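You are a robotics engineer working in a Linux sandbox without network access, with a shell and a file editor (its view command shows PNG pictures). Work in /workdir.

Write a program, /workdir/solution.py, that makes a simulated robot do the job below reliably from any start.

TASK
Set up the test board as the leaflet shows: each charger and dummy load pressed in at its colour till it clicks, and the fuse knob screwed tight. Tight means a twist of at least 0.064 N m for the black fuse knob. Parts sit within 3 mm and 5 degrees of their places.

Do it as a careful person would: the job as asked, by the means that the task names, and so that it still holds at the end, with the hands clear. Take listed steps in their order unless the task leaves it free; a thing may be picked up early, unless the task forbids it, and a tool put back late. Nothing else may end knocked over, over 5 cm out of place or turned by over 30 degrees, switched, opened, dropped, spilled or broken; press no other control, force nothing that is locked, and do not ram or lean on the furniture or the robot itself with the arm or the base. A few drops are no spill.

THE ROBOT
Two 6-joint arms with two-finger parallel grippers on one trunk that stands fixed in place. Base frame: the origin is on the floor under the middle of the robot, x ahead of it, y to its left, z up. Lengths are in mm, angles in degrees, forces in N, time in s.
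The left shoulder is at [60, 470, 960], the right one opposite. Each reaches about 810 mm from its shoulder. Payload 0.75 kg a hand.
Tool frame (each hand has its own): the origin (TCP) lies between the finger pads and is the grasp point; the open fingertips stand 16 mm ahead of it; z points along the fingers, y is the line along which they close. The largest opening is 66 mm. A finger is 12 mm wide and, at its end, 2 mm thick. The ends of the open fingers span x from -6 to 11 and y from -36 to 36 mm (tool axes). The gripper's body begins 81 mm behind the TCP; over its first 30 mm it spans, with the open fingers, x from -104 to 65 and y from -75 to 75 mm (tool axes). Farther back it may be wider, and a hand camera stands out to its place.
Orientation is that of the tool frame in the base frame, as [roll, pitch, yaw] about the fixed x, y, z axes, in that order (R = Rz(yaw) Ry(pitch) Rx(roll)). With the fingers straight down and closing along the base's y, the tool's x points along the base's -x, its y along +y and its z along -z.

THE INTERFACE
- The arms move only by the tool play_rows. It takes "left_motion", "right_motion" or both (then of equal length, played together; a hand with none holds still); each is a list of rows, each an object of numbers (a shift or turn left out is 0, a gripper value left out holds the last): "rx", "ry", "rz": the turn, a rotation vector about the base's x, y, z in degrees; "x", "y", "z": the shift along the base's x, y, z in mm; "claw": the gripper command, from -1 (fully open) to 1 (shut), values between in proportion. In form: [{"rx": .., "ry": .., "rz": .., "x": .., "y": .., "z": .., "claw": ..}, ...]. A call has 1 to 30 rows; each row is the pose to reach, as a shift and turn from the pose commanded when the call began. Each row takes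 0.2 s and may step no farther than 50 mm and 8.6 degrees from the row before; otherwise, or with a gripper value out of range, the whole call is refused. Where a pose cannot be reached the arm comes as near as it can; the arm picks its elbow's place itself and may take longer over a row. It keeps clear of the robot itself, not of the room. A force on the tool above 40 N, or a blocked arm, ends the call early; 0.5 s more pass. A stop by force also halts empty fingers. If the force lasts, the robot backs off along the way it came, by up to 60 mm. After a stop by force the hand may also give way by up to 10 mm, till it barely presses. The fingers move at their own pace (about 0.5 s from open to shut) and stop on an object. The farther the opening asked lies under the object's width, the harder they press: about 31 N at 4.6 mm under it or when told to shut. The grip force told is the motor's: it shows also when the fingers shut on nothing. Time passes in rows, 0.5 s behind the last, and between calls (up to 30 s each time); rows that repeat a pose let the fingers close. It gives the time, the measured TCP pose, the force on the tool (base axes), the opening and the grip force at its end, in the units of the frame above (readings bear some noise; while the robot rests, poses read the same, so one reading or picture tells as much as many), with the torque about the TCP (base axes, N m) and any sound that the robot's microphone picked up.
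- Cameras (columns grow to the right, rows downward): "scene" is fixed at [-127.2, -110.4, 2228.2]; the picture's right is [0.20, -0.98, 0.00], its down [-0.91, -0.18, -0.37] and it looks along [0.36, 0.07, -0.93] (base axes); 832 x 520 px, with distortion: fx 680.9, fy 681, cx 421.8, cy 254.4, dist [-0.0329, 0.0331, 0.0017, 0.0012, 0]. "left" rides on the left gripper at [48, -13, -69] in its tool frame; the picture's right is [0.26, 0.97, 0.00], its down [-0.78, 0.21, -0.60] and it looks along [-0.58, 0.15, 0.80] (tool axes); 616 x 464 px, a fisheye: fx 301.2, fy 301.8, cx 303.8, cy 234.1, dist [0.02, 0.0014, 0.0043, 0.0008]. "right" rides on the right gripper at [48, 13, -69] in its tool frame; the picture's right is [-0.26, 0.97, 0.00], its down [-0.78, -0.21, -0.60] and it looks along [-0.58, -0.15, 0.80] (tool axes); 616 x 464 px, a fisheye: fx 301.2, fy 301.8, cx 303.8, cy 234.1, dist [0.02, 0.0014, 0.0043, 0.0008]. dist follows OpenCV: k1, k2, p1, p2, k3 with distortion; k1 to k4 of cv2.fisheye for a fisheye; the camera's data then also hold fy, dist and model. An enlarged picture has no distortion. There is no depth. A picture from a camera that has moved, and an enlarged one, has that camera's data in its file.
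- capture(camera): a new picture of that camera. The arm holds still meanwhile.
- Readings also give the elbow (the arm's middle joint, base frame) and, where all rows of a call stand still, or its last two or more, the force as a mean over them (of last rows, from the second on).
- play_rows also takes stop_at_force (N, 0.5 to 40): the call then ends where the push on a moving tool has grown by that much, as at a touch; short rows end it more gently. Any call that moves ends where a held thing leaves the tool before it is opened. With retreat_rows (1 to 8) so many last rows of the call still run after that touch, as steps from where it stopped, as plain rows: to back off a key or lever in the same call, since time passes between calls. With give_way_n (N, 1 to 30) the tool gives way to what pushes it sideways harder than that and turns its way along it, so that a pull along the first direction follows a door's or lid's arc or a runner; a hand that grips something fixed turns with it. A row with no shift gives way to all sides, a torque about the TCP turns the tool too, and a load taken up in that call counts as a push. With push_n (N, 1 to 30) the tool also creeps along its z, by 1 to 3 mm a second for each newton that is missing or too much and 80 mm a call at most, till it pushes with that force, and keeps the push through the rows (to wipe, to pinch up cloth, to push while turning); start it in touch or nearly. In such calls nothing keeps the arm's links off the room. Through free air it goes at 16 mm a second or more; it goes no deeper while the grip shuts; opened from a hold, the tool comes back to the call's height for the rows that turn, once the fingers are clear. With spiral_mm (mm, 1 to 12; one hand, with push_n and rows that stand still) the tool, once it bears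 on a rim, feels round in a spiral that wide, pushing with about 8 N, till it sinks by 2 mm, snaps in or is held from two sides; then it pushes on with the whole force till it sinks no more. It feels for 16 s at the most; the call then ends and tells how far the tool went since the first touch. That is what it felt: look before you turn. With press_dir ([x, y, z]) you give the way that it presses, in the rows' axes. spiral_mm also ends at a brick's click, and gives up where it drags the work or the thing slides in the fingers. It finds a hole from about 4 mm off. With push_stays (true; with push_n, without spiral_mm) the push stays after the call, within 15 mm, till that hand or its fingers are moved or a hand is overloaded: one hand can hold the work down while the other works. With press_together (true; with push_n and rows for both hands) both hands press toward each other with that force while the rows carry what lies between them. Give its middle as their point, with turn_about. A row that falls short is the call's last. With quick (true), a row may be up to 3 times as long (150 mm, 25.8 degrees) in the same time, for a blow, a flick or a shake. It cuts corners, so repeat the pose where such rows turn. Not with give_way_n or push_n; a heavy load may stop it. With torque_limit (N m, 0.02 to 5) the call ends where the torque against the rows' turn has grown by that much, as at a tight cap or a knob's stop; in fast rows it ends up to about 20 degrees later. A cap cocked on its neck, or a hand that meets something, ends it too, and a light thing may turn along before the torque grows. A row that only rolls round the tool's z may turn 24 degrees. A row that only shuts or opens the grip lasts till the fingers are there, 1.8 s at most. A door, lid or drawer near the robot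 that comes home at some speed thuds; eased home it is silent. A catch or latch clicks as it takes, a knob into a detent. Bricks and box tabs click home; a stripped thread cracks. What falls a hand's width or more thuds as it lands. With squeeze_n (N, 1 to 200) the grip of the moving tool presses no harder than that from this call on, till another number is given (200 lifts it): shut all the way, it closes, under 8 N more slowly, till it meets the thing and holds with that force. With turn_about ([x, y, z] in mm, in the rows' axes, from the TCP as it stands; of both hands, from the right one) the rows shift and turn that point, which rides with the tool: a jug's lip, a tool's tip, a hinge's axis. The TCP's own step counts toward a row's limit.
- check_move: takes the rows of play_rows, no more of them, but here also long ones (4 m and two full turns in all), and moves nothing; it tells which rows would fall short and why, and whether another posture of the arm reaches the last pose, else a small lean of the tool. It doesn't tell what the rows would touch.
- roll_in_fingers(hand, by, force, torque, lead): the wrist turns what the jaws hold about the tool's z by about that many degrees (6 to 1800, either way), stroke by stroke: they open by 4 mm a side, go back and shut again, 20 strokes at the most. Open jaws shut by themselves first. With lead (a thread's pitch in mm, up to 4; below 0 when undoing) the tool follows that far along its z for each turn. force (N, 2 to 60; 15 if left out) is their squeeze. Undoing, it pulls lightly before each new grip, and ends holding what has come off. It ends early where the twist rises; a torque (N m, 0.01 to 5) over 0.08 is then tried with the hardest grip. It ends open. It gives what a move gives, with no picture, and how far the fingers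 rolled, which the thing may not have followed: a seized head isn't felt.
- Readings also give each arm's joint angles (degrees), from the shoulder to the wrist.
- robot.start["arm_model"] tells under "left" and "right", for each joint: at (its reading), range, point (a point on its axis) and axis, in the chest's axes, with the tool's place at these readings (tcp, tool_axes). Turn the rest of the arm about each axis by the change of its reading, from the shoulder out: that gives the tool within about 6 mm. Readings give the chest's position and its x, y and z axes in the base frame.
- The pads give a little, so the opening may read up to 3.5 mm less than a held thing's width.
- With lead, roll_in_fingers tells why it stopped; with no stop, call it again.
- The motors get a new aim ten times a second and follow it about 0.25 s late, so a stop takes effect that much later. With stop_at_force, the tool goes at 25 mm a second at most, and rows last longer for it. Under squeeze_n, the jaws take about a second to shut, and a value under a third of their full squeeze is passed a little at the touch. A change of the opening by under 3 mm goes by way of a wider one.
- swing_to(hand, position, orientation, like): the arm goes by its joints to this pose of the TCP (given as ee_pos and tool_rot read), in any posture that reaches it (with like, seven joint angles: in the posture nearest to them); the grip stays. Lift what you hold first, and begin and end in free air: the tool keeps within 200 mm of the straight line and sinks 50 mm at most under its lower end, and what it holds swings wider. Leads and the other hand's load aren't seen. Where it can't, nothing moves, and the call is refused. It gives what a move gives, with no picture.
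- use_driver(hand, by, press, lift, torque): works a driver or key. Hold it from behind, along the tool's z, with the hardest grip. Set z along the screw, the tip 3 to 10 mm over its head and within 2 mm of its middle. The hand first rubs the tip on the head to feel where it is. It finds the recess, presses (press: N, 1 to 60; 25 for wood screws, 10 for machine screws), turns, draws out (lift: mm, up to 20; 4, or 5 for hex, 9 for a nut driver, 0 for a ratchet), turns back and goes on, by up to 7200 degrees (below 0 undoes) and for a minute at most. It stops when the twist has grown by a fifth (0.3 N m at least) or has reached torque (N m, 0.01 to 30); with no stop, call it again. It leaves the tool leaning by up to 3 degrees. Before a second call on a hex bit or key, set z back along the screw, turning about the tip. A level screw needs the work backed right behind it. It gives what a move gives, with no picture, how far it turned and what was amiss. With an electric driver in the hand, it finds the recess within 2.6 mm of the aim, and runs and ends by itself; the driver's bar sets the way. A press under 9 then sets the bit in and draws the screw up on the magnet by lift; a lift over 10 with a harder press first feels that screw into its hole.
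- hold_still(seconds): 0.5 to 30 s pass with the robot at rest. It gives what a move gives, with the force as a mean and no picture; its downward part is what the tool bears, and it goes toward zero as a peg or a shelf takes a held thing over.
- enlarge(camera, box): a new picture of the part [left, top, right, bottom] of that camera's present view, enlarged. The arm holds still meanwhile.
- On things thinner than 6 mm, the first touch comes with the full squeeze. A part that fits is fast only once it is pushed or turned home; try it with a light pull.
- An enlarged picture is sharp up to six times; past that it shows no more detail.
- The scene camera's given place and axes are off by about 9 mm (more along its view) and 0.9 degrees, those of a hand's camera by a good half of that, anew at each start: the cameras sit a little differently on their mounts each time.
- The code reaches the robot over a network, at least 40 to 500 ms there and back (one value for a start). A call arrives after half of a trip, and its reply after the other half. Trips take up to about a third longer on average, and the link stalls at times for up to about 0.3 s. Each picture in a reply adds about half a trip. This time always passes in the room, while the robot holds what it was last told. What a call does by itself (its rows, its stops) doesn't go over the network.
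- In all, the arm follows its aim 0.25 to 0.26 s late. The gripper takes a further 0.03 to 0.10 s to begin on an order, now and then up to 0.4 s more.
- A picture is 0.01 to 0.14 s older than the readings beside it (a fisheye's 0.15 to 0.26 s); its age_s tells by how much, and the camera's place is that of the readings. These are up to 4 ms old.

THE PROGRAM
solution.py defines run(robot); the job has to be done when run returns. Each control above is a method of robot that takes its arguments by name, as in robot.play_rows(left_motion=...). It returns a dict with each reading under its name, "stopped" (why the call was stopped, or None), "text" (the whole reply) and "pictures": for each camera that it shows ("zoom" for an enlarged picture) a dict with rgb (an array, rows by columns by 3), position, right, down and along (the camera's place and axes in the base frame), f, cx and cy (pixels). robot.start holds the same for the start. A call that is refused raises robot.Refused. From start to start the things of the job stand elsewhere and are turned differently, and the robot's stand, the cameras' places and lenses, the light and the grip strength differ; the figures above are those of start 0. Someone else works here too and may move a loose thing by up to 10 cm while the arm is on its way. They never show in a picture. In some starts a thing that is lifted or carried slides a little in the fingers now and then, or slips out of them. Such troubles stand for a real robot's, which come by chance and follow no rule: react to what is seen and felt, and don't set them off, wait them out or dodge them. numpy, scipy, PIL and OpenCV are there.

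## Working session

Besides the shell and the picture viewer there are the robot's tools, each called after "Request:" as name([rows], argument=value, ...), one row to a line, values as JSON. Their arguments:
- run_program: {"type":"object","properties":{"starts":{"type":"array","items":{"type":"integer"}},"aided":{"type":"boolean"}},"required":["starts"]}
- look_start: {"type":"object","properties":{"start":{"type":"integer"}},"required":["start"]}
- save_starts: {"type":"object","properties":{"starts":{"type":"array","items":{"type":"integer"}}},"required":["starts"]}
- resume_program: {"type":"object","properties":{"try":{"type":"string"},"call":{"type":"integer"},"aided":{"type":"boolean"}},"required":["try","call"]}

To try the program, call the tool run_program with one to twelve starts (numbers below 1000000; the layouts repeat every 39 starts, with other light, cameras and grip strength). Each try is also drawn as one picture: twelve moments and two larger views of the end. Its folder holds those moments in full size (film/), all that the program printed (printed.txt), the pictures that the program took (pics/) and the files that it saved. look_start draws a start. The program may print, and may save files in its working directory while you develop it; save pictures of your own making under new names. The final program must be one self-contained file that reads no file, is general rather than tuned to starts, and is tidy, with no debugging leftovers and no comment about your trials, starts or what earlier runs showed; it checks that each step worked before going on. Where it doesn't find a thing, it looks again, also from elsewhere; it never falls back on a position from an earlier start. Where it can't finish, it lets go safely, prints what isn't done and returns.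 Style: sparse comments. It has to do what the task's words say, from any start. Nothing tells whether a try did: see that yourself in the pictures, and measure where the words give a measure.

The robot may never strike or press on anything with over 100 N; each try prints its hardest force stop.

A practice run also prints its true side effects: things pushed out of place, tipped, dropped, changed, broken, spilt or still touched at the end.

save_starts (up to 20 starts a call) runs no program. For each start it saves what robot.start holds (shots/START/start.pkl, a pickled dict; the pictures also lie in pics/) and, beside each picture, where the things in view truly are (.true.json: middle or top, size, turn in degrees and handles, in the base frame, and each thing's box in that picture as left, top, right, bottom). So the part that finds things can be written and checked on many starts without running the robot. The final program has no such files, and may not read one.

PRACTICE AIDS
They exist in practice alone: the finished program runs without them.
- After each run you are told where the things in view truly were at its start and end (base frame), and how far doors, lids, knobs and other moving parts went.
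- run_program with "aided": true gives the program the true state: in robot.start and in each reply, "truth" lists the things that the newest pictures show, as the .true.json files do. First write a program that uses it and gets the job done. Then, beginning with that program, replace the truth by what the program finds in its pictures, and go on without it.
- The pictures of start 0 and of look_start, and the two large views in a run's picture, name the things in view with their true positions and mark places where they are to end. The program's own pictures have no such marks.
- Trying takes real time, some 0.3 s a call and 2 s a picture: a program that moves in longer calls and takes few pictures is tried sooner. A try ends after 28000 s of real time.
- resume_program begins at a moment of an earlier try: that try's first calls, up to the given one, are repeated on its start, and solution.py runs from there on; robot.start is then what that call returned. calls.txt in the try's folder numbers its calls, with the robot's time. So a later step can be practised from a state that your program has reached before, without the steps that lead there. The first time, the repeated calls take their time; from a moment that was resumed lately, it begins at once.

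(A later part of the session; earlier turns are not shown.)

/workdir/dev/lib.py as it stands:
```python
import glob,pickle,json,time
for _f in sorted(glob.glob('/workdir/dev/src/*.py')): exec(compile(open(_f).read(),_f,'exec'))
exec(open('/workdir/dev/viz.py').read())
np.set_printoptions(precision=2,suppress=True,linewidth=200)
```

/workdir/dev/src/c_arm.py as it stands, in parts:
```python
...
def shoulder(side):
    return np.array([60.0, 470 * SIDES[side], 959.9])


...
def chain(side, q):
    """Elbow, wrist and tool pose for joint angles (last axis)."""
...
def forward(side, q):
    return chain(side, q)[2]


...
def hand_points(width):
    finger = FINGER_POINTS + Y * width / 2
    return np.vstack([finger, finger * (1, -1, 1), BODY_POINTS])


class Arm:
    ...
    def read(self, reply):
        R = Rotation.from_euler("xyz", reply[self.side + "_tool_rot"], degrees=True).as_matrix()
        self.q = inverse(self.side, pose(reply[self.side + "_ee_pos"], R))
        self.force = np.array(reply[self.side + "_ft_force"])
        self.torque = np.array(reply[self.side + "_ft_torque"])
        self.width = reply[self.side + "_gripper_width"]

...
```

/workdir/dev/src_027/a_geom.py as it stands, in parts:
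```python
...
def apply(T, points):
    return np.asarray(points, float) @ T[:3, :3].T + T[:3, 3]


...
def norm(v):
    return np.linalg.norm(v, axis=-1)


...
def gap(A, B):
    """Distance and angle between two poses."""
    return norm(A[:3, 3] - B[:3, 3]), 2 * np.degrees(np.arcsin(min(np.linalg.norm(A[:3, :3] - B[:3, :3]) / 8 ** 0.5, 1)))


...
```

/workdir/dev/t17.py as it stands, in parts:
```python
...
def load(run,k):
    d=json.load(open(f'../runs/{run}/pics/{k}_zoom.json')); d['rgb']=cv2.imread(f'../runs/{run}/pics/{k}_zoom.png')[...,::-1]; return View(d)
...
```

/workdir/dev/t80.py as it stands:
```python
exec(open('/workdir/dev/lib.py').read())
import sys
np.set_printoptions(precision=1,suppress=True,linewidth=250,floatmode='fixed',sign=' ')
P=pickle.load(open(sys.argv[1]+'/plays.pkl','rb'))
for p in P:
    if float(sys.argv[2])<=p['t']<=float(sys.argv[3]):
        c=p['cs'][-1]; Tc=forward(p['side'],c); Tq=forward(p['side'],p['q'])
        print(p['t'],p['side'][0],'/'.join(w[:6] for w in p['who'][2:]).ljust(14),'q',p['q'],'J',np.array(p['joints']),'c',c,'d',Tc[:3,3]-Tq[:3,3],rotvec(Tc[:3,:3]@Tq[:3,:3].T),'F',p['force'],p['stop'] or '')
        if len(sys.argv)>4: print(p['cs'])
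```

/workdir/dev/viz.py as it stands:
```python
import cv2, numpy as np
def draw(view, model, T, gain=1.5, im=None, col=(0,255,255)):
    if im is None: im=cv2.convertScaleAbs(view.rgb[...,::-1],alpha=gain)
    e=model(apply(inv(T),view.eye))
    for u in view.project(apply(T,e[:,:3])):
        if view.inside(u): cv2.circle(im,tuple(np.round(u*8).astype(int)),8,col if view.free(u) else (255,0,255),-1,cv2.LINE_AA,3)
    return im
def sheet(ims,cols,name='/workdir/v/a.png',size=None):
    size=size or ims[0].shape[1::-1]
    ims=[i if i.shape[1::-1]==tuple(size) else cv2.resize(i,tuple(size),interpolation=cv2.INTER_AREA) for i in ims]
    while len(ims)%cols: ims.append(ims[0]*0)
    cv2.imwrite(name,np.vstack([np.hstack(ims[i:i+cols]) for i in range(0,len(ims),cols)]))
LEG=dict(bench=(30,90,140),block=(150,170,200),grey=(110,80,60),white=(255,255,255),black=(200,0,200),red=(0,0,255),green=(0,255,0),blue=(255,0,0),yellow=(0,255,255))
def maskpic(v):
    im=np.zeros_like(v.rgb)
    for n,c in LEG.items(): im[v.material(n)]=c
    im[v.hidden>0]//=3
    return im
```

```bash
cd /workdir/dev; python3 t80.py ../runs/037_start197 528 600 | cut -c1-280 | sed 's/J \[[^]]*\]//' ; awk '$1>205 && $1<240 || $1>525 && $1<620' ../runs/037_start197/trace.txt | cut -c1-220
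```

```text
528 l move/lay_do    q [ -33.7   19.5  139.5   59.8   43.3 -144.9]  c [ -33.0   20.4  139.6   61.0   41.6 -146.6] d [ 0.6  0.2 -6.3] [-1.2 -0.2  0.5] F [-4.7  2.4  4.2] 
530 l releas/lay_do  q [ -33.7   19.6  139.4   59.6   43.4 -144.9]  c [ -33.4   19.7  140.1   60.1   41.8 -145.5] d [-2.8  0.4 -4.1] [-1.0  0.3 -0.1] F [ 0.5 -0.6 -3.3] 
531 l releas/lay_do  q [ -33.7   19.6  139.4   59.6   43.4 -144.9]  c [ -33.4   19.7  140.1   60.1   41.8 -145.5] d [-2.5  0.2 -4.1] [-1.1  0.3 -0.1] F [ 3.0 -3.0 -1.6] 
533 l lift/let_go    q [ -33.8    7.8  138.7   50.3   51.3 -131.1]  c [ -33.4    7.2  139.1   50.4   49.7 -131.7] d [ 1.2 -2.0 -1.0] [-1.6 -0.7 -0.0] F [-1.1  0.9 -6.6] 
536 l travel/overlo  q [ -3.2  -8.0 111.5  -5.3  81.2 -68.6]  c [ -2.0  -9.3 112.4  -6.5  80.2 -67.2] d [-1.4  1.8  2.5] [-1.3 -1.4  0.2] F [-0.8 -0.2 -4.6] 
546 l travel/fetch   q [-32.0   5.7 145.5  59.1  40.8  53.0]  c [-33.2   7.2 147.1  63.7  40.3  47.5] d [-4.6  1.6 -7.3] [ 1.0 -0.9 -0.9] F [ 1.9 -0.2  2.1] 
548 l move/take      q [-32.5   7.0 145.9  60.8  40.8  50.7]  c [-33.8   8.6 147.5  65.3  40.5  44.6] d [-5.3  1.9 -7.7] [ 1.0 -1.0 -0.6] F [ 3.0 -0.2  2.9] 
549 l move/take      q [-33.0  10.6 146.2  64.4  39.2  46.0]  c [-34.0  12.3 147.8  69.6  38.8  39.1] d [-4.0  1.5 -7.2] [ 0.5 -1.4 -0.4] F [ 0.3  0.1  4.0] 
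550 l settle/take    q [-33.0  10.4 146.2  64.8  39.0  46.0]  c [-33.9  11.2 147.4  69.4  38.7  39.6] d [-0.3 -0.5 -3.0] [-0.0 -2.1 -0.2] F [ 1.2 -0.8 -5.5] 
551 l settle/take    q [-32.9  10.4 146.2  65.3  38.6  45.5]  c [-33.4  12.1 147.4  69.8  38.4  39.5] d [-2.6  2.8 -6.8] [ 0.5 -1.2  0.2] F [-0.2  0.0  4.0] 
552 l settle/take    q [-33.2  10.6 146.3  66.1  39.0  44.3]  c [-34.4  12.5 147.4  70.7  39.2  38.0] d [-2.7  1.0 -6.7] [ 0.8 -1.3 -0.3] F [ 0.1  1.4  3.2] 
553 l settle/take    q [-32.9  10.5 146.2  65.8  39.0  45.1]  c [-33.7  11.4 147.4  70.5  39.0  38.6] d [-1.1  1.1 -3.2] [ 0.1 -2.1  0.1] F [ 1.5 -2.0 -5.0] 
554 l settle/take    q [-32.7  10.4 146.3  65.1  38.9  45.7]  c [-33.4  11.3 147.3  70.2  38.7  39.1] d [ 0.9  0.0 -2.6] [ 0.0 -2.3 -0.3] F [-1.8 -1.1 -4.9] 
555 l settle/take    q [-33.2  11.0 146.2  66.7  39.4  43.8]  c [-34.4  12.6 147.4  71.5  39.4  37.3] d [-2.6 -0.1 -6.2] [ 0.5 -1.5 -0.4] F [-1.0  1.4  3.6] 
556 l settle/take    q [-33.3  10.8 146.2  67.0  39.4  43.6]  c [-34.3  11.8 147.3  71.4  39.1  37.4] d [-0.9 -1.4 -3.5] [-0.2 -2.0 -0.3] F [ 2.3 -1.9 -4.1] 
557 l settle/take    q [-33.3  10.7 146.1  66.9  39.3  43.8]  c [-33.9  11.6 147.4  71.6  39.1  37.4] d [-1.1  1.1 -3.7] [-0.1 -2.0  0.1] F [ 0.5 -2.4 -5.5] 
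559 l move/take      q [-33.2  18.2 146.0  75.6  36.3  32.7]  c [-34.5  20.1 146.7  81.0  36.9  25.4] d [-0.2 -1.9 -5.8] [ 0.2 -1.9 -0.6] F [-3.9  2.9  5.3] 
560 l settle/take    q [-33.1  18.4 146.0  76.5  36.3  31.9]  c [-34.0  20.6 147.1  82.1  37.0  24.5] d [-2.9  2.6 -7.1] [ 0.7 -1.5 -0.1] F [-1.4  1.3  2.6] 
561 l settle/take    q [-33.1  18.5 146.0  76.4  36.4  32.0]  c [-33.9  20.6 147.2  82.4  37.0  24.3] d [-2.4  2.7 -6.8] [ 0.6 -1.7 -0.3] F [-1.7 -0.6  2.0] 
562 l settle/take    q [-32.9  18.4 146.0  76.5  36.3  32.1]  c [-33.9  20.7 147.1  82.5  37.1  24.2] d [-2.5  2.0 -7.0] [ 0.7 -1.7 -0.3] F [-1.7 -0.6  2.0] 
563 l settle/take    q [-32.9  18.4 146.0  77.0  36.2  31.5]  c [-33.6  19.6 147.2  82.4  36.7  24.5] d [-0.8  0.5 -3.2] [ 0.0 -2.0 -0.3] F [ 0.7 -0.8 -4.5] 
564 l settle/take    q [-32.9  18.5 146.0  77.6  36.3  31.1]  c [-33.6  19.6 147.2  82.6  36.7  24.4] d [-1.4  0.8 -3.4] [-0.1 -1.9 -0.0] F [ 1.9 -2.9 -3.7] 
565 l fetch/advanc   q [-32.7  18.3 145.9  77.3  36.0  31.4]  c [-33.6  19.6 147.2  82.6  36.7  24.4] d [-1.9  1.2 -3.6] [ 0.3 -1.9 -0.2] F [ 3.1 -2.0  0.0] 
567 l lift/fetch     q [-32.4   4.7 145.3  61.1  42.2  52.7]  c [-33.5   5.2 146.4  65.2  42.0  47.2] d [ 0.8 -1.8 -1.2] [ 0.1 -2.3 -0.5] F [-0.1  1.3 -7.0] 
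574 l travel/insert  q [ -82.3   27.4  112.7   86.6   53.0 -129.3]  c [ -83.0   27.4  113.1   85.9   52.7 -129.6] d [-6.7  0.4 -3.7] [ 0.1  0.8 -0.3] F [-0.4 -0.6  3.3] 
577 l plug_i/insert  q [ -77.3   27.6  114.6   93.9   46.1 -131.7]  c [ -74.3   28.2  114.8   93.5   46.1 -132.4] d [21.1 16.7 -6.6] [ 0.2  0.6  3.7] F [-13.4   3.8  11.1] 
578 l settle/enter   q [ -77.1   27.4  114.9   94.7   45.6 -132.4]  c [ -73.9   25.8  115.0   94.6   46.1 -133.3] d [ 25.5  13.5  14.3] [-2.2 -0.5  4.2] F [-10.1  -5.7  -6.8] 
579 l settle/enter   q [ -77.0   27.2  115.2   95.2   45.2 -133.3]  c [ -73.4   25.3  115.4   94.9   45.6 -133.6] d [ 27.2  15.0  15.7] [-2.0 -0.5  4.2] F [-10.8  -9.8  -8.1] 
580 l settle/enter   q [ -72.4   26.0  115.5   95.6   45.2 -133.4]  c [ -73.1   24.8  115.6   95.1   45.3 -133.6] d [-4.5 -3.5  8.7] [-1.4  0.0 -0.1] F [ 1.7 -4.9 -5.7] 
581 l settle/enter   q [ -73.5   27.1  114.6   92.7   45.3 -130.3]  c [ -74.2   27.2  114.1   91.8   45.3 -130.1] d [-4.4 -4.7  0.5] [-0.4  0.4 -0.2] F [-1.6  7.2  2.4] 
582 l settle/enter   q [ -73.3   26.1  114.5   93.3   44.7 -130.7]  c [ -73.6   24.7  114.9   93.1   44.6 -131.4] d [-2.8 -1.7  9.1] [-1.6  0.1  0.0] F [ 0.5 -4.3 -5.1] 
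583 l settle/enter   q [ -73.2   26.0  114.5   93.2   44.5 -130.6]  c [ -73.4   24.6  114.8   92.3   44.1 -130.4] d [-2.4 -1.0  8.9] [-1.2  0.4  0.1] F [ 1.0 -3.4 -6.8] 
584 l settle/enter   q [ -73.2   25.7  114.6   92.7   43.9 -129.8]  c [ -73.4   24.5  114.8   92.0   43.8 -130.0] d [-1.7 -0.9  8.1] [-1.3  0.2  0.4] F [ 1.7 -7.8 -5.4] 
585 l settle/enter   q [ -72.9   26.2  114.7   92.6   43.8 -129.9]  c [ -73.3   26.5  114.9   91.8   43.9 -130.0] d [-3.3  1.6 -4.5] [ 0.2  0.6  0.4] F [ 0.1 -0.5  2.2] 
586 l settle/enter   q [ -72.9   25.6  114.6   92.1   43.5 -129.3]  c [ -73.1   24.3  114.9   91.4   43.2 -129.3] d [-1.8 -0.6  7.7] [-1.2  0.3  0.2] F [ 1.5 -5.7 -6.3] 
587 l settle/enter   q [ -72.8   26.0  114.7   91.9   43.3 -129.4]  c [ -73.1   26.3  114.9   91.0   43.4 -129.5] d [-2.8  1.9 -3.9] [ 0.2  0.6  0.5] F [-1.4 -0.8  3.4] 
588 l settle/enter   q [ -73.7   26.5  114.8   93.1   45.8 -131.1]  c [ -74.5   26.9  114.9   92.3   46.0 -131.4] d [-6.1 -0.3 -4.9] [ 0.2  0.6  0.1] F [ 0.4 -2.3  3.0] 
589 l settle/enter   q [ -73.5   25.8  114.9   92.9   44.8 -130.7]  c [ -73.9   24.8  115.0   92.0   44.9 -130.6] d [-2.8 -0.4  6.1] [-0.8  0.2  0.3] F [ 1.7 -7.9 -6.4] 
590 l enter/plug_i   q [ -73.4   27.2  114.9   94.2   44.9 -132.2]  c [ -73.7   27.9  115.1   93.3   44.8 -132.4] d [-3.3  2.8 -8.6] [ 0.5  0.9  0.5] F [-1.5  1.4  7.8] 
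592 l sink/plug_i    q [ -73.3   27.8  115.0   97.3   45.5 -135.7]  c [ -73.7   28.9  115.1   96.2   45.1 -136.1] d [ -4.6   2.8 -12.3] [ 0.6  1.4  0.5] F [-2.7  1.9 12.3] 
593 l _rc/work       q [ -73.3   27.9  114.9   97.4   45.7 -135.7]  c [ -73.7   28.9  115.1   96.2   45.1 -136.1] d [ -4.7   3.0 -12.3] [ 0.6  1.6  0.6] F [-2.0  1.9 10.6] 
594 l _rc/work       q [ -73.2   26.0  115.0   96.9   45.4 -134.6]  c [ -73.6   24.8  114.8   95.6   45.4 -134.2] d [-2.0 -2.0  9.4] [-1.3  0.2  0.4] F [ 0.6 -4.0 -6.0] 
595 l _rc/work       q [ -73.2   23.4  115.0   94.4   45.4 -131.2]  c [ -73.9   22.2  114.6   92.7   45.6 -130.1] d [-4.4 -3.4  9.4] [-1.0  0.2  0.2] F [ 1.7 -3.9 -5.9] 
597 l _rc/work       q [ -73.2   20.0  114.5   89.5   45.6 -124.5]  c [ -73.9   18.7  113.9   88.5   45.7 -124.2] d [-4.1 -5.5 12.4] [-1.8  0.0 -0.0] F [-0.1  1.0 -6.3] 
599 l travel/insert  q [ -81.3   25.3  111.6   82.3   52.0 -124.5]  c [ -82.0   25.4  111.9   81.4   51.8 -124.7] d [-6.4  0.3 -4.2] [ 0.1  0.8 -0.1] F [ 0.5 -1.0  3.6] 
210 --- advance wall 394 cpu 67
210 cost now 70.16
210 tow 15.97 red charger left 12 [514.43 142.6 795. ] [366.57 164.37 795. ] -1.00
221 gripped red charger left 0.50 35.30 [np.float64(36.0)] [-36.33 51.27 52.04 2.16 78.13 7.22]
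224 haul [ 402.97 37.32 -128.73] [ 0.11 -3.04 -0. ] [-0. -0. -3.] [-5.71 -1.12 1.33 -2.64 1.08 -0.45] 35.30
226 haul [ 380.13 38.88 -122.12] [-3.04 -5.09 -0. ] [ 0.48 -0.77 -3. ] [-6. -1.17 1.31 -2.88 0.83 -0.85] 35.30
229 haul [ 357.08 37.31 -115.53] [-2.22 -3.94 -0. ] [ 0.13 -1.67 -3. ] [-6.2 -1.01 0.85 -2.95 0.79 -0.92] 35.30
232 haul [ 335.97 38.62 -108.79] [-2.53 -3.06 -0. ] [-0.13 -2.48 -3. ] [-4.97 -1.03 0.98 -2.4 0.75 -0.82] 35.30
234 STOP stopped in row 5 (left hand): the arm was blocked; the commanded pose is now the measured one
234 haul [ 333.95 36.44 -108.41] [-24.23 -11.24 -0. ] [-0.63 -3.1 -3. ] [0. 0. 0. 0. 0. 0.] 34.90
238 TROUBLE the board does not follow
533 --- advance wall 920 cpu 98
546 refined blue charger True (1.16 0.80)
565 gripped blue charger left 0.99 35.30 (36 36) [-32.71 18.27 145.95 77.32 35.96 31.39]
565 plan 55 7.59 False
574 held blue charger 0.94 103 [ 1.89 0.62 -0.1 ] [-0.4 -0.56 -0.24]
574 seat 0.99 156 [-0.16 0.91 -0.31] [-0.03 0.14 -0.14]
589 hover 5.43 [5.08 3.11 9.04] [ -73.5 25.82 114.87 92.91 44.77 -130.73]
590 in [3.9 3.58 0.31]
592 down 8 [6.52 8.55 0.5 ]
592 TROUBLE the blue charger did not find its hole
597 --- advance wall 1014 cpu 103
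599 held blue charger 0.93 103 [ 2.21 -0.16 -3.23] [0.09 5.84 0.1 ]
599 seat 1.00 129 [-0.14 0.84 -0.24] [-0.01 0.12 -0.1 ]
606 hover 0.67 [2.09 0.6 4.91] [ -75.16 28.47 114.99 96.87 50.35 -135.27]
607 in [ 0.04 0.41 -2.29]
608 down 8 [-0.07 0.53 -6.27]
610 down 19.00 [ 0.01 1.43 -13.62]
612 SOUND ['heard: snap']
612 pressed 13 True
612 home True [ -0.54 1.61 -19.01]
617 --- advance wall 1044 cpu 104
617 cost now 0.94
```

```bash
cd /workdir/dev; cat src/g_plan.py; cat src/b_view.py
```

```text
# ---------------------------------------------------------------- grasps

GAPS = (14.0, 8.0)              # how much wider than the part the fingers open
LEANS = (0, 12, 24, 34, 41, 48, 55, 70, 90, 110, 125, 135, 143)     # of the hand against the part's axis
SPOTS = {CHARGER: [(28, 3), (34, 5), (21, 4), (38, 6), (13, 4), (7, 5)],        # where the pads touch: how high, and how far aside
         LOAD: [(23, 1), (26, 4), (29, 2)], KNOB: [(10, 0), (12.5, 3), (6, 2)]}
STEEPEST = 56                   # the most that the hand leans at the board


def rate(arm, tools, spans, relief):
    """How good it is to bring the hand down to tool poses around things of these spans, and how far to open it."""
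    tilt = np.degrees(np.arccos(np.clip(-tools[..., 2, 2], -1, 1)))
    able = (tilt < 64) & (np.abs(tools[..., 2, 1]) < 0.22)
    slack, opening, merit = np.zeros(able.shape), np.zeros(able.shape), np.full(able.shape, -np.inf)
    slack[able] = np.minimum(arm.slack(tools[able]), arm.slack(pose(Z * 45) @ tools[able]) + 2)
    for span, (rank, extra) in itertools.product(np.unique(spans), enumerate(GAPS)):
        index = np.nonzero((slack > 1) & (spans == span) & (merit < 2 - rank) & (span + extra < OPEN + 3))
        room = relief.room(tools[index], hand_points(span + extra))
        value = np.where(room > 0, np.interp(room, (2, 4, 6, 10), (0, 1.6, 2.3, 2.8)) - 0.9 * rank, -np.inf)
        opening[index] = np.where(value > merit[index], min(span + extra, OPEN), opening[index])
        merit[index] = np.maximum(value, merit[index])
    return merit + np.interp(slack, (1, 6, 16), (0, 1.5, 2.5)) - (tilt / 42) ** 2, opening


class Grasps:
    """The ways to hold a kind of part. Those that don't fit the board serve to move the part to a better place."""

    def __init__(self, kind, random=None):
        """With a random generator, the grasps that don't fit the board are varied a little."""
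        self.kind, self.random, found = kind, random, []
        for axis, lean, flip in itertools.product([X, Y][:1 if kind is KNOB else 2], LEANS, (1, -1)):
            for rank, (height, aside) in enumerate(SPOTS[kind]):
                point = Z * height + np.cross(axis, Z) * aside * (lean > 20)
                nearest = lean > 30 and rank in ((0, 1) if lean < 120 else (0, len(SPOTS[kind]) - 1))
                for skew in (0, -12, 12, -22, 22, -32, 32) if nearest else (0,):
                    fits = lean < STEEPEST and height > kind.height * 0.45 and not skew
                    found.append(self.entry(axis * flip, rot(axis * lean) @ -Z, point, skew, fits, lean, 0.35 * rank + abs(skew) / 9))
        if kind is CHARGER:
            for lean, flip, aside, skew in itertools.product((0, -20, 20, -35, 35, -42, 42, -48, 48), (1, -1), (0, -8, 8), (0, -15, 15)):
                point = np.array([aside, 9 + abs(lean) / 18, kind.height / 2])
                found.append(self.entry(Z * flip, rot(Z * lean) @ -Y, point, skew, False, 90, 2 + abs(aside) / 12 + abs(skew) / 9))
        self.held, self.taking, self.width, self.span, self.fits, self.lean, self.quality = map(np.array, zip(*found))
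        self.holding = np.linalg.inv(self.held)
        self.turns = np.array([pose(R=spin(2, yaw)) for yaw in range(0, 360, 15 if kind is KNOB else 180)])

    def entry(self, y, z, point, skew, fits, lean, flaw):
        """A skewed hand turns the lying part as the fingers close."""
        if self.random is not None and not fits:
            z, skew = rot(y * self.random.uniform(-6, 6)) @ z, skew + self.random.uniform(-6, 6)
            point = point + np.cross(y, self.random.uniform(-2, 2, 3))
        R = np.array([np.cross(y, z), y, z]).T
        tool = pose(point - R @ PAD, R)
        taking = turned(tool, skew * (Y if y[2] else np.cross(y, Z)), point)
        width, span = (2 * np.abs(apply(inv(T), self.kind.body)[:, 1]).max() for T in (tool, taking))
        hides_stem = fits and tool[2, 0] > 0.05
        return inv(tool), taking, round(width), round(span), fits, lean, 0.6 - 3 * hides_stem - flaw

    def merits(self, arm, T, relief, wanted, taking=False, near=None):
        """For each wanted grasp of a part at T: the merit, tool pose and opening of the best way to apply it."""
        chosen = np.nonzero(wanted)[0]
        tools = T @ self.turns @ (self.taking if taking else self.holding)[chosen, None]
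        merit, opening = rate(arm, tools, (self.span if taking else self.width)[chosen, None], relief)
        if near is not None:
            merit -= 1.5 * norm(norm(tools[..., :3, :3] - near[:3, :3]))
        out = np.full(len(wanted), -np.inf), np.zeros((len(wanted), 4, 4)), np.zeros(len(wanted))
        for whole, values in zip(out, (merit, tools, opening)):
            whole[chosen] = values[np.arange(len(chosen)), merit.argmax(1)]
        return out


@dataclass
class Plan:
    """How to take a part; onward rates each grasp for what follows, which may be a stopover on the bench."""
    merit: float
    arm: Arm = None
    grasp: int = 0
    tool: np.ndarray = None
    opening: float = 0.0
    onward: np.ndarray = None
    stopover: np.ndarray = None


def levelled(part):
    """The pose of a part that rests flat, freed of its small errors in tilt and height, and the latter error."""
    T, k = part.T, np.abs(part.T[2, :3]).argmax()
    if abs(T[2, k]) > 0.997:
        T = turned(T, turn_onto(T[:3, k] * np.sign(T[2, k]), Z), apply(T, part.kind.middle))
    low = apply(T, part.kind.hull)[:, 2].min() - TABLE
    error = Z * low * (abs(low) < 4 and not part.sunk)
    return shifted(T, -error), error


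class Planner:
    """Chooses grasps for one part among the things as they stand."""

    def __init__(self, bench, arms, part, near=None):
        self.bench, self.arms, self.part, self.grasps = bench, arms, part, bench.grasps[part.kind]
        self.relief = Relief(bench.heights([part]), above=1.5)
        T, self.error = levelled(part)
        self.picks = {arm: self.grasps.merits(arm, T, self.relief, self.grasps.lean >= 0, True, near) for arm in arms}

    def seats(self, arm):
        return self.grasps.merits(arm, self.bench.board @ self.part.seat, self.relief, self.grasps.fits)[0]

    def best(self, arm, onward, stopover=None):
        merit, tools, openings = self.picks[arm]
        total = merit + onward + self.grasps.quality - self.bench.misses.get((self.part, arm), 0)
        k = total.argmax()
        return Plan(total[k], arm, k, shifted(tools[k], self.error), openings[k], onward, stopover)

    def direct(self):
        return max((self.best(arm, self.seats(arm)) for arm in self.arms), key=lambda plan: plan.merit)

    def stopovers(self, random, count, upright=False):
        """Poses in which the part would rest well clear of everything else."""
        kind = self.part.kind
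        free = ndimage.distance_transform_edt(self.relief.layers[..., 0] < TABLE + 4) * CELL
        free[(GRID[..., 0] < 280) | (GRID[..., 0] > 640) | (np.abs(GRID[..., 1]) > 480)] = 0
        spots = GRID[free >= min(60, free.max() - 8)]
        for spot in spots[random.integers(len(spots), size=count)]:
            axis = Z if upright else Y if kind is not KNOB and random.random() < 0.3 else X
            R = spin(2, random.uniform(0, 360)) @ rot(90 * axis)
            yield pose(spot - R @ kind.middle + Z * (R[2] @ kind.middle - (kind.hull @ R[2]).min()), R)

    def indirect(self, random, count=160):
        """The best way to lay the part down so that it can then be taken to the board."""
        grasps, plans = self.grasps, [Plan(-np.inf)]
        seats = {arm: self.seats(arm) for arm in self.arms}
        for T in self.stopovers(random, count // 3 if self.part.kind is KNOB else count):
            later = max((grasps.merits(arm, T, self.relief, seats[arm] > -np.inf)[0] + seats[arm] + grasps.quality).max()
                        for arm in self.arms)
            for arm in self.arms if later > -np.inf else []:
                laying = grasps.merits(arm, T, self.relief, self.picks[arm][0] > -np.inf)[0]
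                plans.append(self.best(arm, laying + 1.5 * later, T))
        return max(plans, key=lambda plan: plan.merit)

    def target(self, arm, poses):
        """The best of the poses for the part as the arm now holds it, with the opening to let go of it; or None."""
        poses = (np.array(poses)[:, None] @ self.grasps.turns).reshape(-1, 4, 4)
        tools = poses @ inv(arm.held)
        merit, opening = rate(arm, tools, np.array(arm.span), self.relief)
        k = np.argmax(merit - 0.5 * norm(norm(tools[:, :3, :3] - arm.tool[:3, :3])))
        return (poses[k], opening[k]) if merit[k] > -np.inf else None


def screwing_tools(turns):
    """Upright tool poses over the knob, in the board's frame; at no turn the hand's taller side faces the loads."""
    return np.array([pose(FUSE + Z * 21, spin(2, turn) @ rot(X * 180)) for turn in turns])

# ---------------------------------------------------------------- pictures and edge fitting

class View:
    """A picture with its camera; T takes camera coordinates to the base frame."""

    def __init__(self, picture, T=None, white=None):
        self.rgb = np.ascontiguousarray(picture["rgb"])
        self.size = np.array(self.rgb.shape[1::-1])
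        self.f = np.array([picture["f"], picture.get("fy", picture["f"])], float)
        self.centre = np.array([picture["cx"], picture["cy"]], float)
        self.dist = None if picture.get("dist") is None else np.array(picture["dist"])
        self.fisheye = picture.get("model") == "fisheye"
        axes = np.array([picture["right"], picture["down"], picture["along"]]).T
        self.T = pose(picture["position"], Rotation.from_matrix(axes).as_matrix()) if T is None else T
        self.white, self.blurred, self.masks = white, {}, None
        self.hidden = np.zeros(self.rgb.shape[:2], np.uint8)

    @property
    def eye(self):
        return self.T[:3, 3]

    def project(self, points):
        c = (np.asarray(points, float) - self.eye) @ self.T[:3, :3]
        xy = c[..., :2] / np.maximum(c[..., 2:], 1.0)
        if self.dist is not None:
            k, r = self.dist, np.maximum(norm(xy), 1e-9)[..., None]
            if self.fisheye:
                t = np.arctan(r)
                xy = xy / r * t * (1 + k[0] * t ** 2 + k[1] * t ** 4 + k[2] * t ** 6 + k[3] * t ** 8)
            else:
                r = np.minimum(r, 1.2)
                xy = xy * (1 + k[0] * r ** 2 + k[1] * r ** 4 + 2 * (xy @ k[[3, 2]])[..., None]) + r ** 2 * k[[3, 2]]
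        return xy * self.f + self.centre

    def ray(self, pixel):
        """The direction of a pixel of an enlarged picture."""
        return unit(self.T[:3, :3] @ np.append((np.asarray(pixel) - self.centre) / self.f, 1))

    def on_level(self, pixel, z):
        ray = self.ray(pixel)
        return self.eye + ray * (z - self.eye[2]) / ray[2]

    def scale(self, point):
        """Pixels per millimetre at a point."""
        return self.f[0] / max((point - self.eye) @ self.T[:3, 2], 10)

    @property
    def bench_scale(self):
        return self.scale(self.on_level(self.size / 2, TABLE))

    def inside(self, pixels, margin=2):
        return np.all((pixels >= margin) & (pixels <= self.size - 1 - margin), axis=-1)

    def image(self, sigma):
        if sigma not in self.blurred:
            self.blurred[sigma] = cv2.GaussianBlur(self.rgb.astype(np.float32), (0, 0), sigma)
        return self.blurred[sigma]

    def material(self, name):
        if self.masks is None:
            self.masks = colour_maps(self.image(1.0), self.white)
        return self.masks[name]

    def stencil(self, name):
        """The same view, showing nothing but one material."""
        other = copy.copy(self)
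        other.rgb, other.blurred = np.dstack([cv2.medianBlur(self.material(name) * np.uint8(100), 3)] * 3), {}
        return other

    def unhidden(self):
        other = copy.copy(self)
        other.hidden = np.zeros_like(self.hidden)
        return other

    def outline(self, points):
        return cv2.convexHull(np.clip(self.project(points), -3e4, 3e4).astype(np.float32))[:, 0]

    def mask(self, points):
        """The pixels covered by the convex hull of the points."""
        out, points = np.zeros_like(self.hidden), points[(points - self.eye) @ self.T[:3, 2] > 4]
        if len(points) > 2:
            cv2.fillConvexPoly(out, np.round(self.outline(points) * 8).astype(np.int32), 1, shift=3)
        return out

    def hide(self, points, grow=3):
        self.hidden = self.hidden | cv2.dilate(self.mask(points), disc(grow))

    def free(self, pixels):
        index = np.clip(np.round(pixels).astype(int), 0, self.size - 1)
        return self.inside(pixels) & (self.hidden[index[..., 1], index[..., 0]] == 0)


def disc(radius):
    steps = np.arange(-int(radius), int(radius) + 1)
    return (np.hypot(*np.meshgrid(steps, steps)) <= radius + 0.45).astype(np.uint8)


def sample(image, pixels):
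    pixels = np.asarray(pixels, np.float32)
    return cv2.remap(image, pixels[..., 0], pixels[..., 1], cv2.INTER_LINEAR, borderMode=cv2.BORDER_REPLICATE)


# An edge is an array of rows: point, tangent, sense, group. Seen from outside, the sense is
# +1 where the left of the tangent is brighter, -1 where it is darker, and 0 where either may be.

def edge(points, tangents, sense=0, group=0):
    points = np.asarray(points, float)
    rest = np.broadcast_to([sense, group], (len(points), 2))
    return np.hstack([points, unit(np.broadcast_to(tangents, points.shape).astype(float)), rest])


def line(a, b, step, sense=0, group=0):
    a, b = np.array(a, float), np.array(b, float)
    n = max(2, int(norm(b - a) / step))
    return edge(a + (np.arange(n)[:, None] + 0.5) / n * (b - a), b - a, sense, group)


def circle(centre, radius, n, sense=0, group=0):
    t = np.arange(n) * 2 * np.pi / n
    out = np.stack([np.cos(t), np.sin(t), 0 * t], 1)
    return edge(np.array(centre) + radius * out, np.cross(Z, out), sense, group)


def rectangle(centre, half, corner, step, sense=0, group=0):
    ends = np.array(centre) + np.array([(-1, -1, 0), (1, -1, 0), (1, 1, 0), (-1, 1, 0)]) * (*half, 0)
    return np.vstack([line(a + unit(b - a) * corner, b - unit(b - a) * corner, step, sense, group)
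                      for a, b in zip(ends, np.roll(ends, -1, 0))])


def measure(view, edges, T, reach):
    """Looks across each edge point for the nearest strong step in the picture."""
    points = apply(T, edges[:, :3])
    pixels = view.project(points)
    along = view.project(points + 0.1 * edges[:, 3:6] @ T[:3, :3].T) - pixels
    normals = unit(along)[:, ::-1] * (1, -1)
    seen = view.free(pixels) & (norm(along) > 1e-3) & ((points - view.eye) @ view.T[:3, 2] > 10)
    edges, pixels, normals, along = edges[seen], pixels[seen], normals[seen], unit(along[seen])
    if len(edges) < 3:
        return edges[:0], pixels[:0], normals[:0], np.zeros(0)
    offsets = np.arange(-np.ceil(reach) - 2, np.ceil(reach) + 3)
    across = pixels[:, None] + offsets[:, None] * normals[:, None]
    image = view.image(0.8 if reach < 6 else 1.5)
    profile = sum(sample(image, across + k * along[:, None]) for k in (-1.5, 0, 1.5)) / 3
    step = (profile[:, 2:] - profile[:, :-2]) / 2
    size = norm(step)
    size = np.where(edges[:, 6:7] * step.sum(2) < 0, 0, size) * view.free(across[:, 1:-1])
    offsets = offsets[1:-1]
    peaks = (size[:, 1:-1] >= size[:, :-2]) & (size[:, 1:-1] > size[:, 2:])
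    merit = peaks * np.sqrt(size[:, 1:-1]) * np.exp(-0.5 * (offsets[1:-1] / reach) ** 2)
    i, k = np.arange(len(edges)), merit.argmax(1) + 1
    before, top, after = size[i, k - 1], size[i, k], size[i, k + 1]
    offset = offsets[k] + np.clip(0.5 * (before - after) / np.minimum(before - 2 * top + after, -1e-6), -1, 1)
    strength = np.where(merit.max(1) > 0, top, 0)
    return edges, pixels + offset[:, None] * normals, normals, strength


class Fit:
    """A pose found in pictures, with the share of edge points that agree with it."""

    def __init__(self, T, hits):
        self.T, self.hits = T, hits
        self.count = int(hits.sum())
        self.share = self.count / max(len(hits), 1)

    def merit(self):
        return self.count * self.share

    def support(self):
        return 1.5 * self.count - 0.5 * len(self.hits)


def fit_edges(views, model, T, reaches=(12, 8, 5, 3, 2, 2), sigma=(20, 20, 20, 10, 10, 10), prior=None, axes=np.eye(3)):
    """Moves the model's pose till its edges lie on those of the pictures.

    model(eye) gives the edges seen from a point of the model's frame. sigma tells how far the pose
    may differ from the prior, as shifts along and turns about the given axes."""
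    prior = T if prior is None else prior
    basis = np.kron(np.eye(2), axes.T) / np.array(sigma, float)[:, None]
    for reach in reaches:
        found = [measure(v, model(apply(inv(T), v.eye)), T, reach) for v in views]
        strength = np.concatenate([m[3] for m in found])
        trust = np.clip((strength - 0.8) / 3, 0, 1)
        if len(trust) < 6:
            return Fit(T, np.zeros(1, bool))
        for width in (1.2, 0.8, 0.6):
            J, miss = [], []
            for view, (edges, targets, normals, _) in zip(views, found):
                points = apply(T, edges[:, :3])
                pixels = view.project(points)
                slope = np.stack([((view.project(points + 0.05 * a) - pixels) * normals).sum(1) for a in np.eye(3)], 1) / 0.05
                J.append(np.hstack([slope, np.radians(np.cross(points - T[:3, 3], slope))]))
                miss.append(((targets - pixels) * normals).sum(1))
            J, miss = np.vstack(J), np.concatenate(miss)
            weight = trust * np.clip(1 - (miss / (width * reach + 0.4)) ** 2, 0, 1) ** 2 / (0.7 + 0.3 * reach) ** 2
            back = np.r_[prior[:3, 3] - T[:3, 3], rotvec(prior[:3, :3] @ T[:3, :3].T)]
            H = J.T @ (J * weight[:, None]) + basis.T @ basis
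            step = np.linalg.solve(H, J.T @ (weight * miss) + basis.T @ basis @ back)
            T = pose(T[:3, 3] + step[:3], rot(step[3:]) @ T[:3, :3])
    return Fit(T, (np.abs(miss - J @ step) < 1.3) & (trust > 0.15))
```

```bash
cd /workdir/dev; cat > t84.py <<'E'
exec(open('/workdir/dev/lib.py').read())
np.set_printoptions(precision=0,suppress=True,linewidth=250)
good,bad=pickle.load(open('selfc.pkl','rb'))
hub=np.array([0,0,100,0,75,0.])
def feats(side,q):
    e,w,T=chain(side,q); s=shoulder(side); P=apply(T,hand_points(66))
    d=norm(np.clip(P[:,[0,2]]-(170,833),0,None)).min()
    r=norm(np.c_[P[:,:2]-s[:2],np.clip(P[:,2]-1000,0,None)]).min()
    return d,r,q[2],T[0,3],T[2,3],norm((T[:3,3]-s)[:2]),np.degrees(np.arccos(-T[2,2]))
B=np.array([feats(s,q) for s,q,why,t in bad if gap(forward(s,q),forward(s,hub))[1]<168])
print(B[np.argsort(B[:,2])])
G=np.array([feats(s,q) for s,q in good[::2]])
for lo in range(0,100,10):
    m=(G[:,0]>=lo)&(G[:,0]<lo+10); print(lo,m.sum(), end=' | ')
print()
for lo in range(50,150,10):
    m=(G[:,1]>=lo)&(G[:,1]<lo+10); print(lo,m.sum(), end=' | ')
E
python3 t84.py | cut -c1-200 | head -100
```

```text
[[  0. 183. 129. 268. 833. 237.  56.]
 [  0. 120. 137. 233. 836. 182.  82.]
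 [  0. 218. 137. 243. 811. 313.  32.]
 [  0. 220. 139. 265. 825. 344.  41.]
 [  0. 206. 139. 246. 796. 308.  27.]
 [  3. 141. 140. 254. 838. 212.  48.]
 [  0. 168. 141. 280. 812. 257.  56.]
 [  0. 107. 142. 224. 876. 222.  99.]
 [  0. 127. 144. 272. 854. 218.  72.]
 [  0. 128. 144. 279. 839. 221.  54.]
 [  0. 153. 147. 230. 883. 348.  91.]
 [  0. 140. 147. 288. 842. 241.  59.]
 [  0. 144. 147. 265. 836. 327.  74.]
 [  0. 148. 149. 295. 784. 347.  45.]
 [  2.  98. 149. 248. 867. 189.  63.]
 [  5.  99. 150. 228. 789. 228.  39.]
 [  0. 138. 150. 304. 857. 264.  78.]
 [  1.  91. 151. 231. 857. 175.  57.]
 [  0. 139. 151. 279. 781. 242.  48.]
 [  0. 117. 151. 289. 781. 239.  51.]
 [  0. 117. 152. 266. 785. 292.  47.]
 [  0. 118. 152. 274. 795. 219.  45.]
 [  6. 142. 152. 327. 797. 314.  36.]
 [  8.  69. 154. 228. 948. 171.  88.]
 [  0.  94. 154. 224. 793. 176.  47.]
 [  0. 135. 154. 239. 845. 343.  64.]
 [  0. 122. 154. 283. 844. 241.  57.]
 [ 42.  85. 155. 267. 807. 226.  18.]
 [  0.  98. 155. 250. 879. 284.  97.]
 [  0. 115. 155. 275. 786. 215.  43.]
 [  0. 115. 156. 271. 823. 297.  51.]
 [  0.  99. 156. 289. 776. 242.  31.]
 [  0. 108. 156. 262. 837. 321.  70.]
 [ 35.  83. 158. 248. 897. 194.  58.]
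 [  1. 100. 159. 252. 947. 254.  99.]
 [  0. 110. 159. 257. 776. 237.  24.]
 [  0. 111. 159. 283. 778. 230.  34.]
 [ 55.  76. 160. 278. 889. 226.  44.]
 [ 36.  62. 160. 241. 956. 188.  79.]
 [ 52.  86. 160. 276. 836. 216.  23.]
 [ 20.  90. 160. 258. 828. 200.  33.]
 [  0.  77. 161. 277. 910. 253. 103.]
 [ 15. 104. 161. 251. 819. 220.  37.]
 [  6.  92. 161. 243. 789. 189.  14.]
 [  0.  91. 163. 263. 779. 204.  42.]
 [ 37.  74. 163. 239. 884. 199.  44.]
 [  0.  66. 163. 320. 911. 284.  98.]
 [  0.  94. 163. 251. 775. 191.  27.]
 [ 14.  83. 164. 257. 834. 262.  38.]
 [  5.  62. 164. 352. 929. 292.  99.]
 [ 54.  57. 164. 237. 958. 188.  71.]]
0 42 | 10 50 | 20 61 | 30 96 | 40 111 | 50 151 | 60 179 | 70 237 | 80 268 | 90 328 | 
50 6 | 60 12 | 70 41 | 80 66 | 90 85 | 100 136 | 110 193 | 120 231 | 130 295 | 140 354 | 
```

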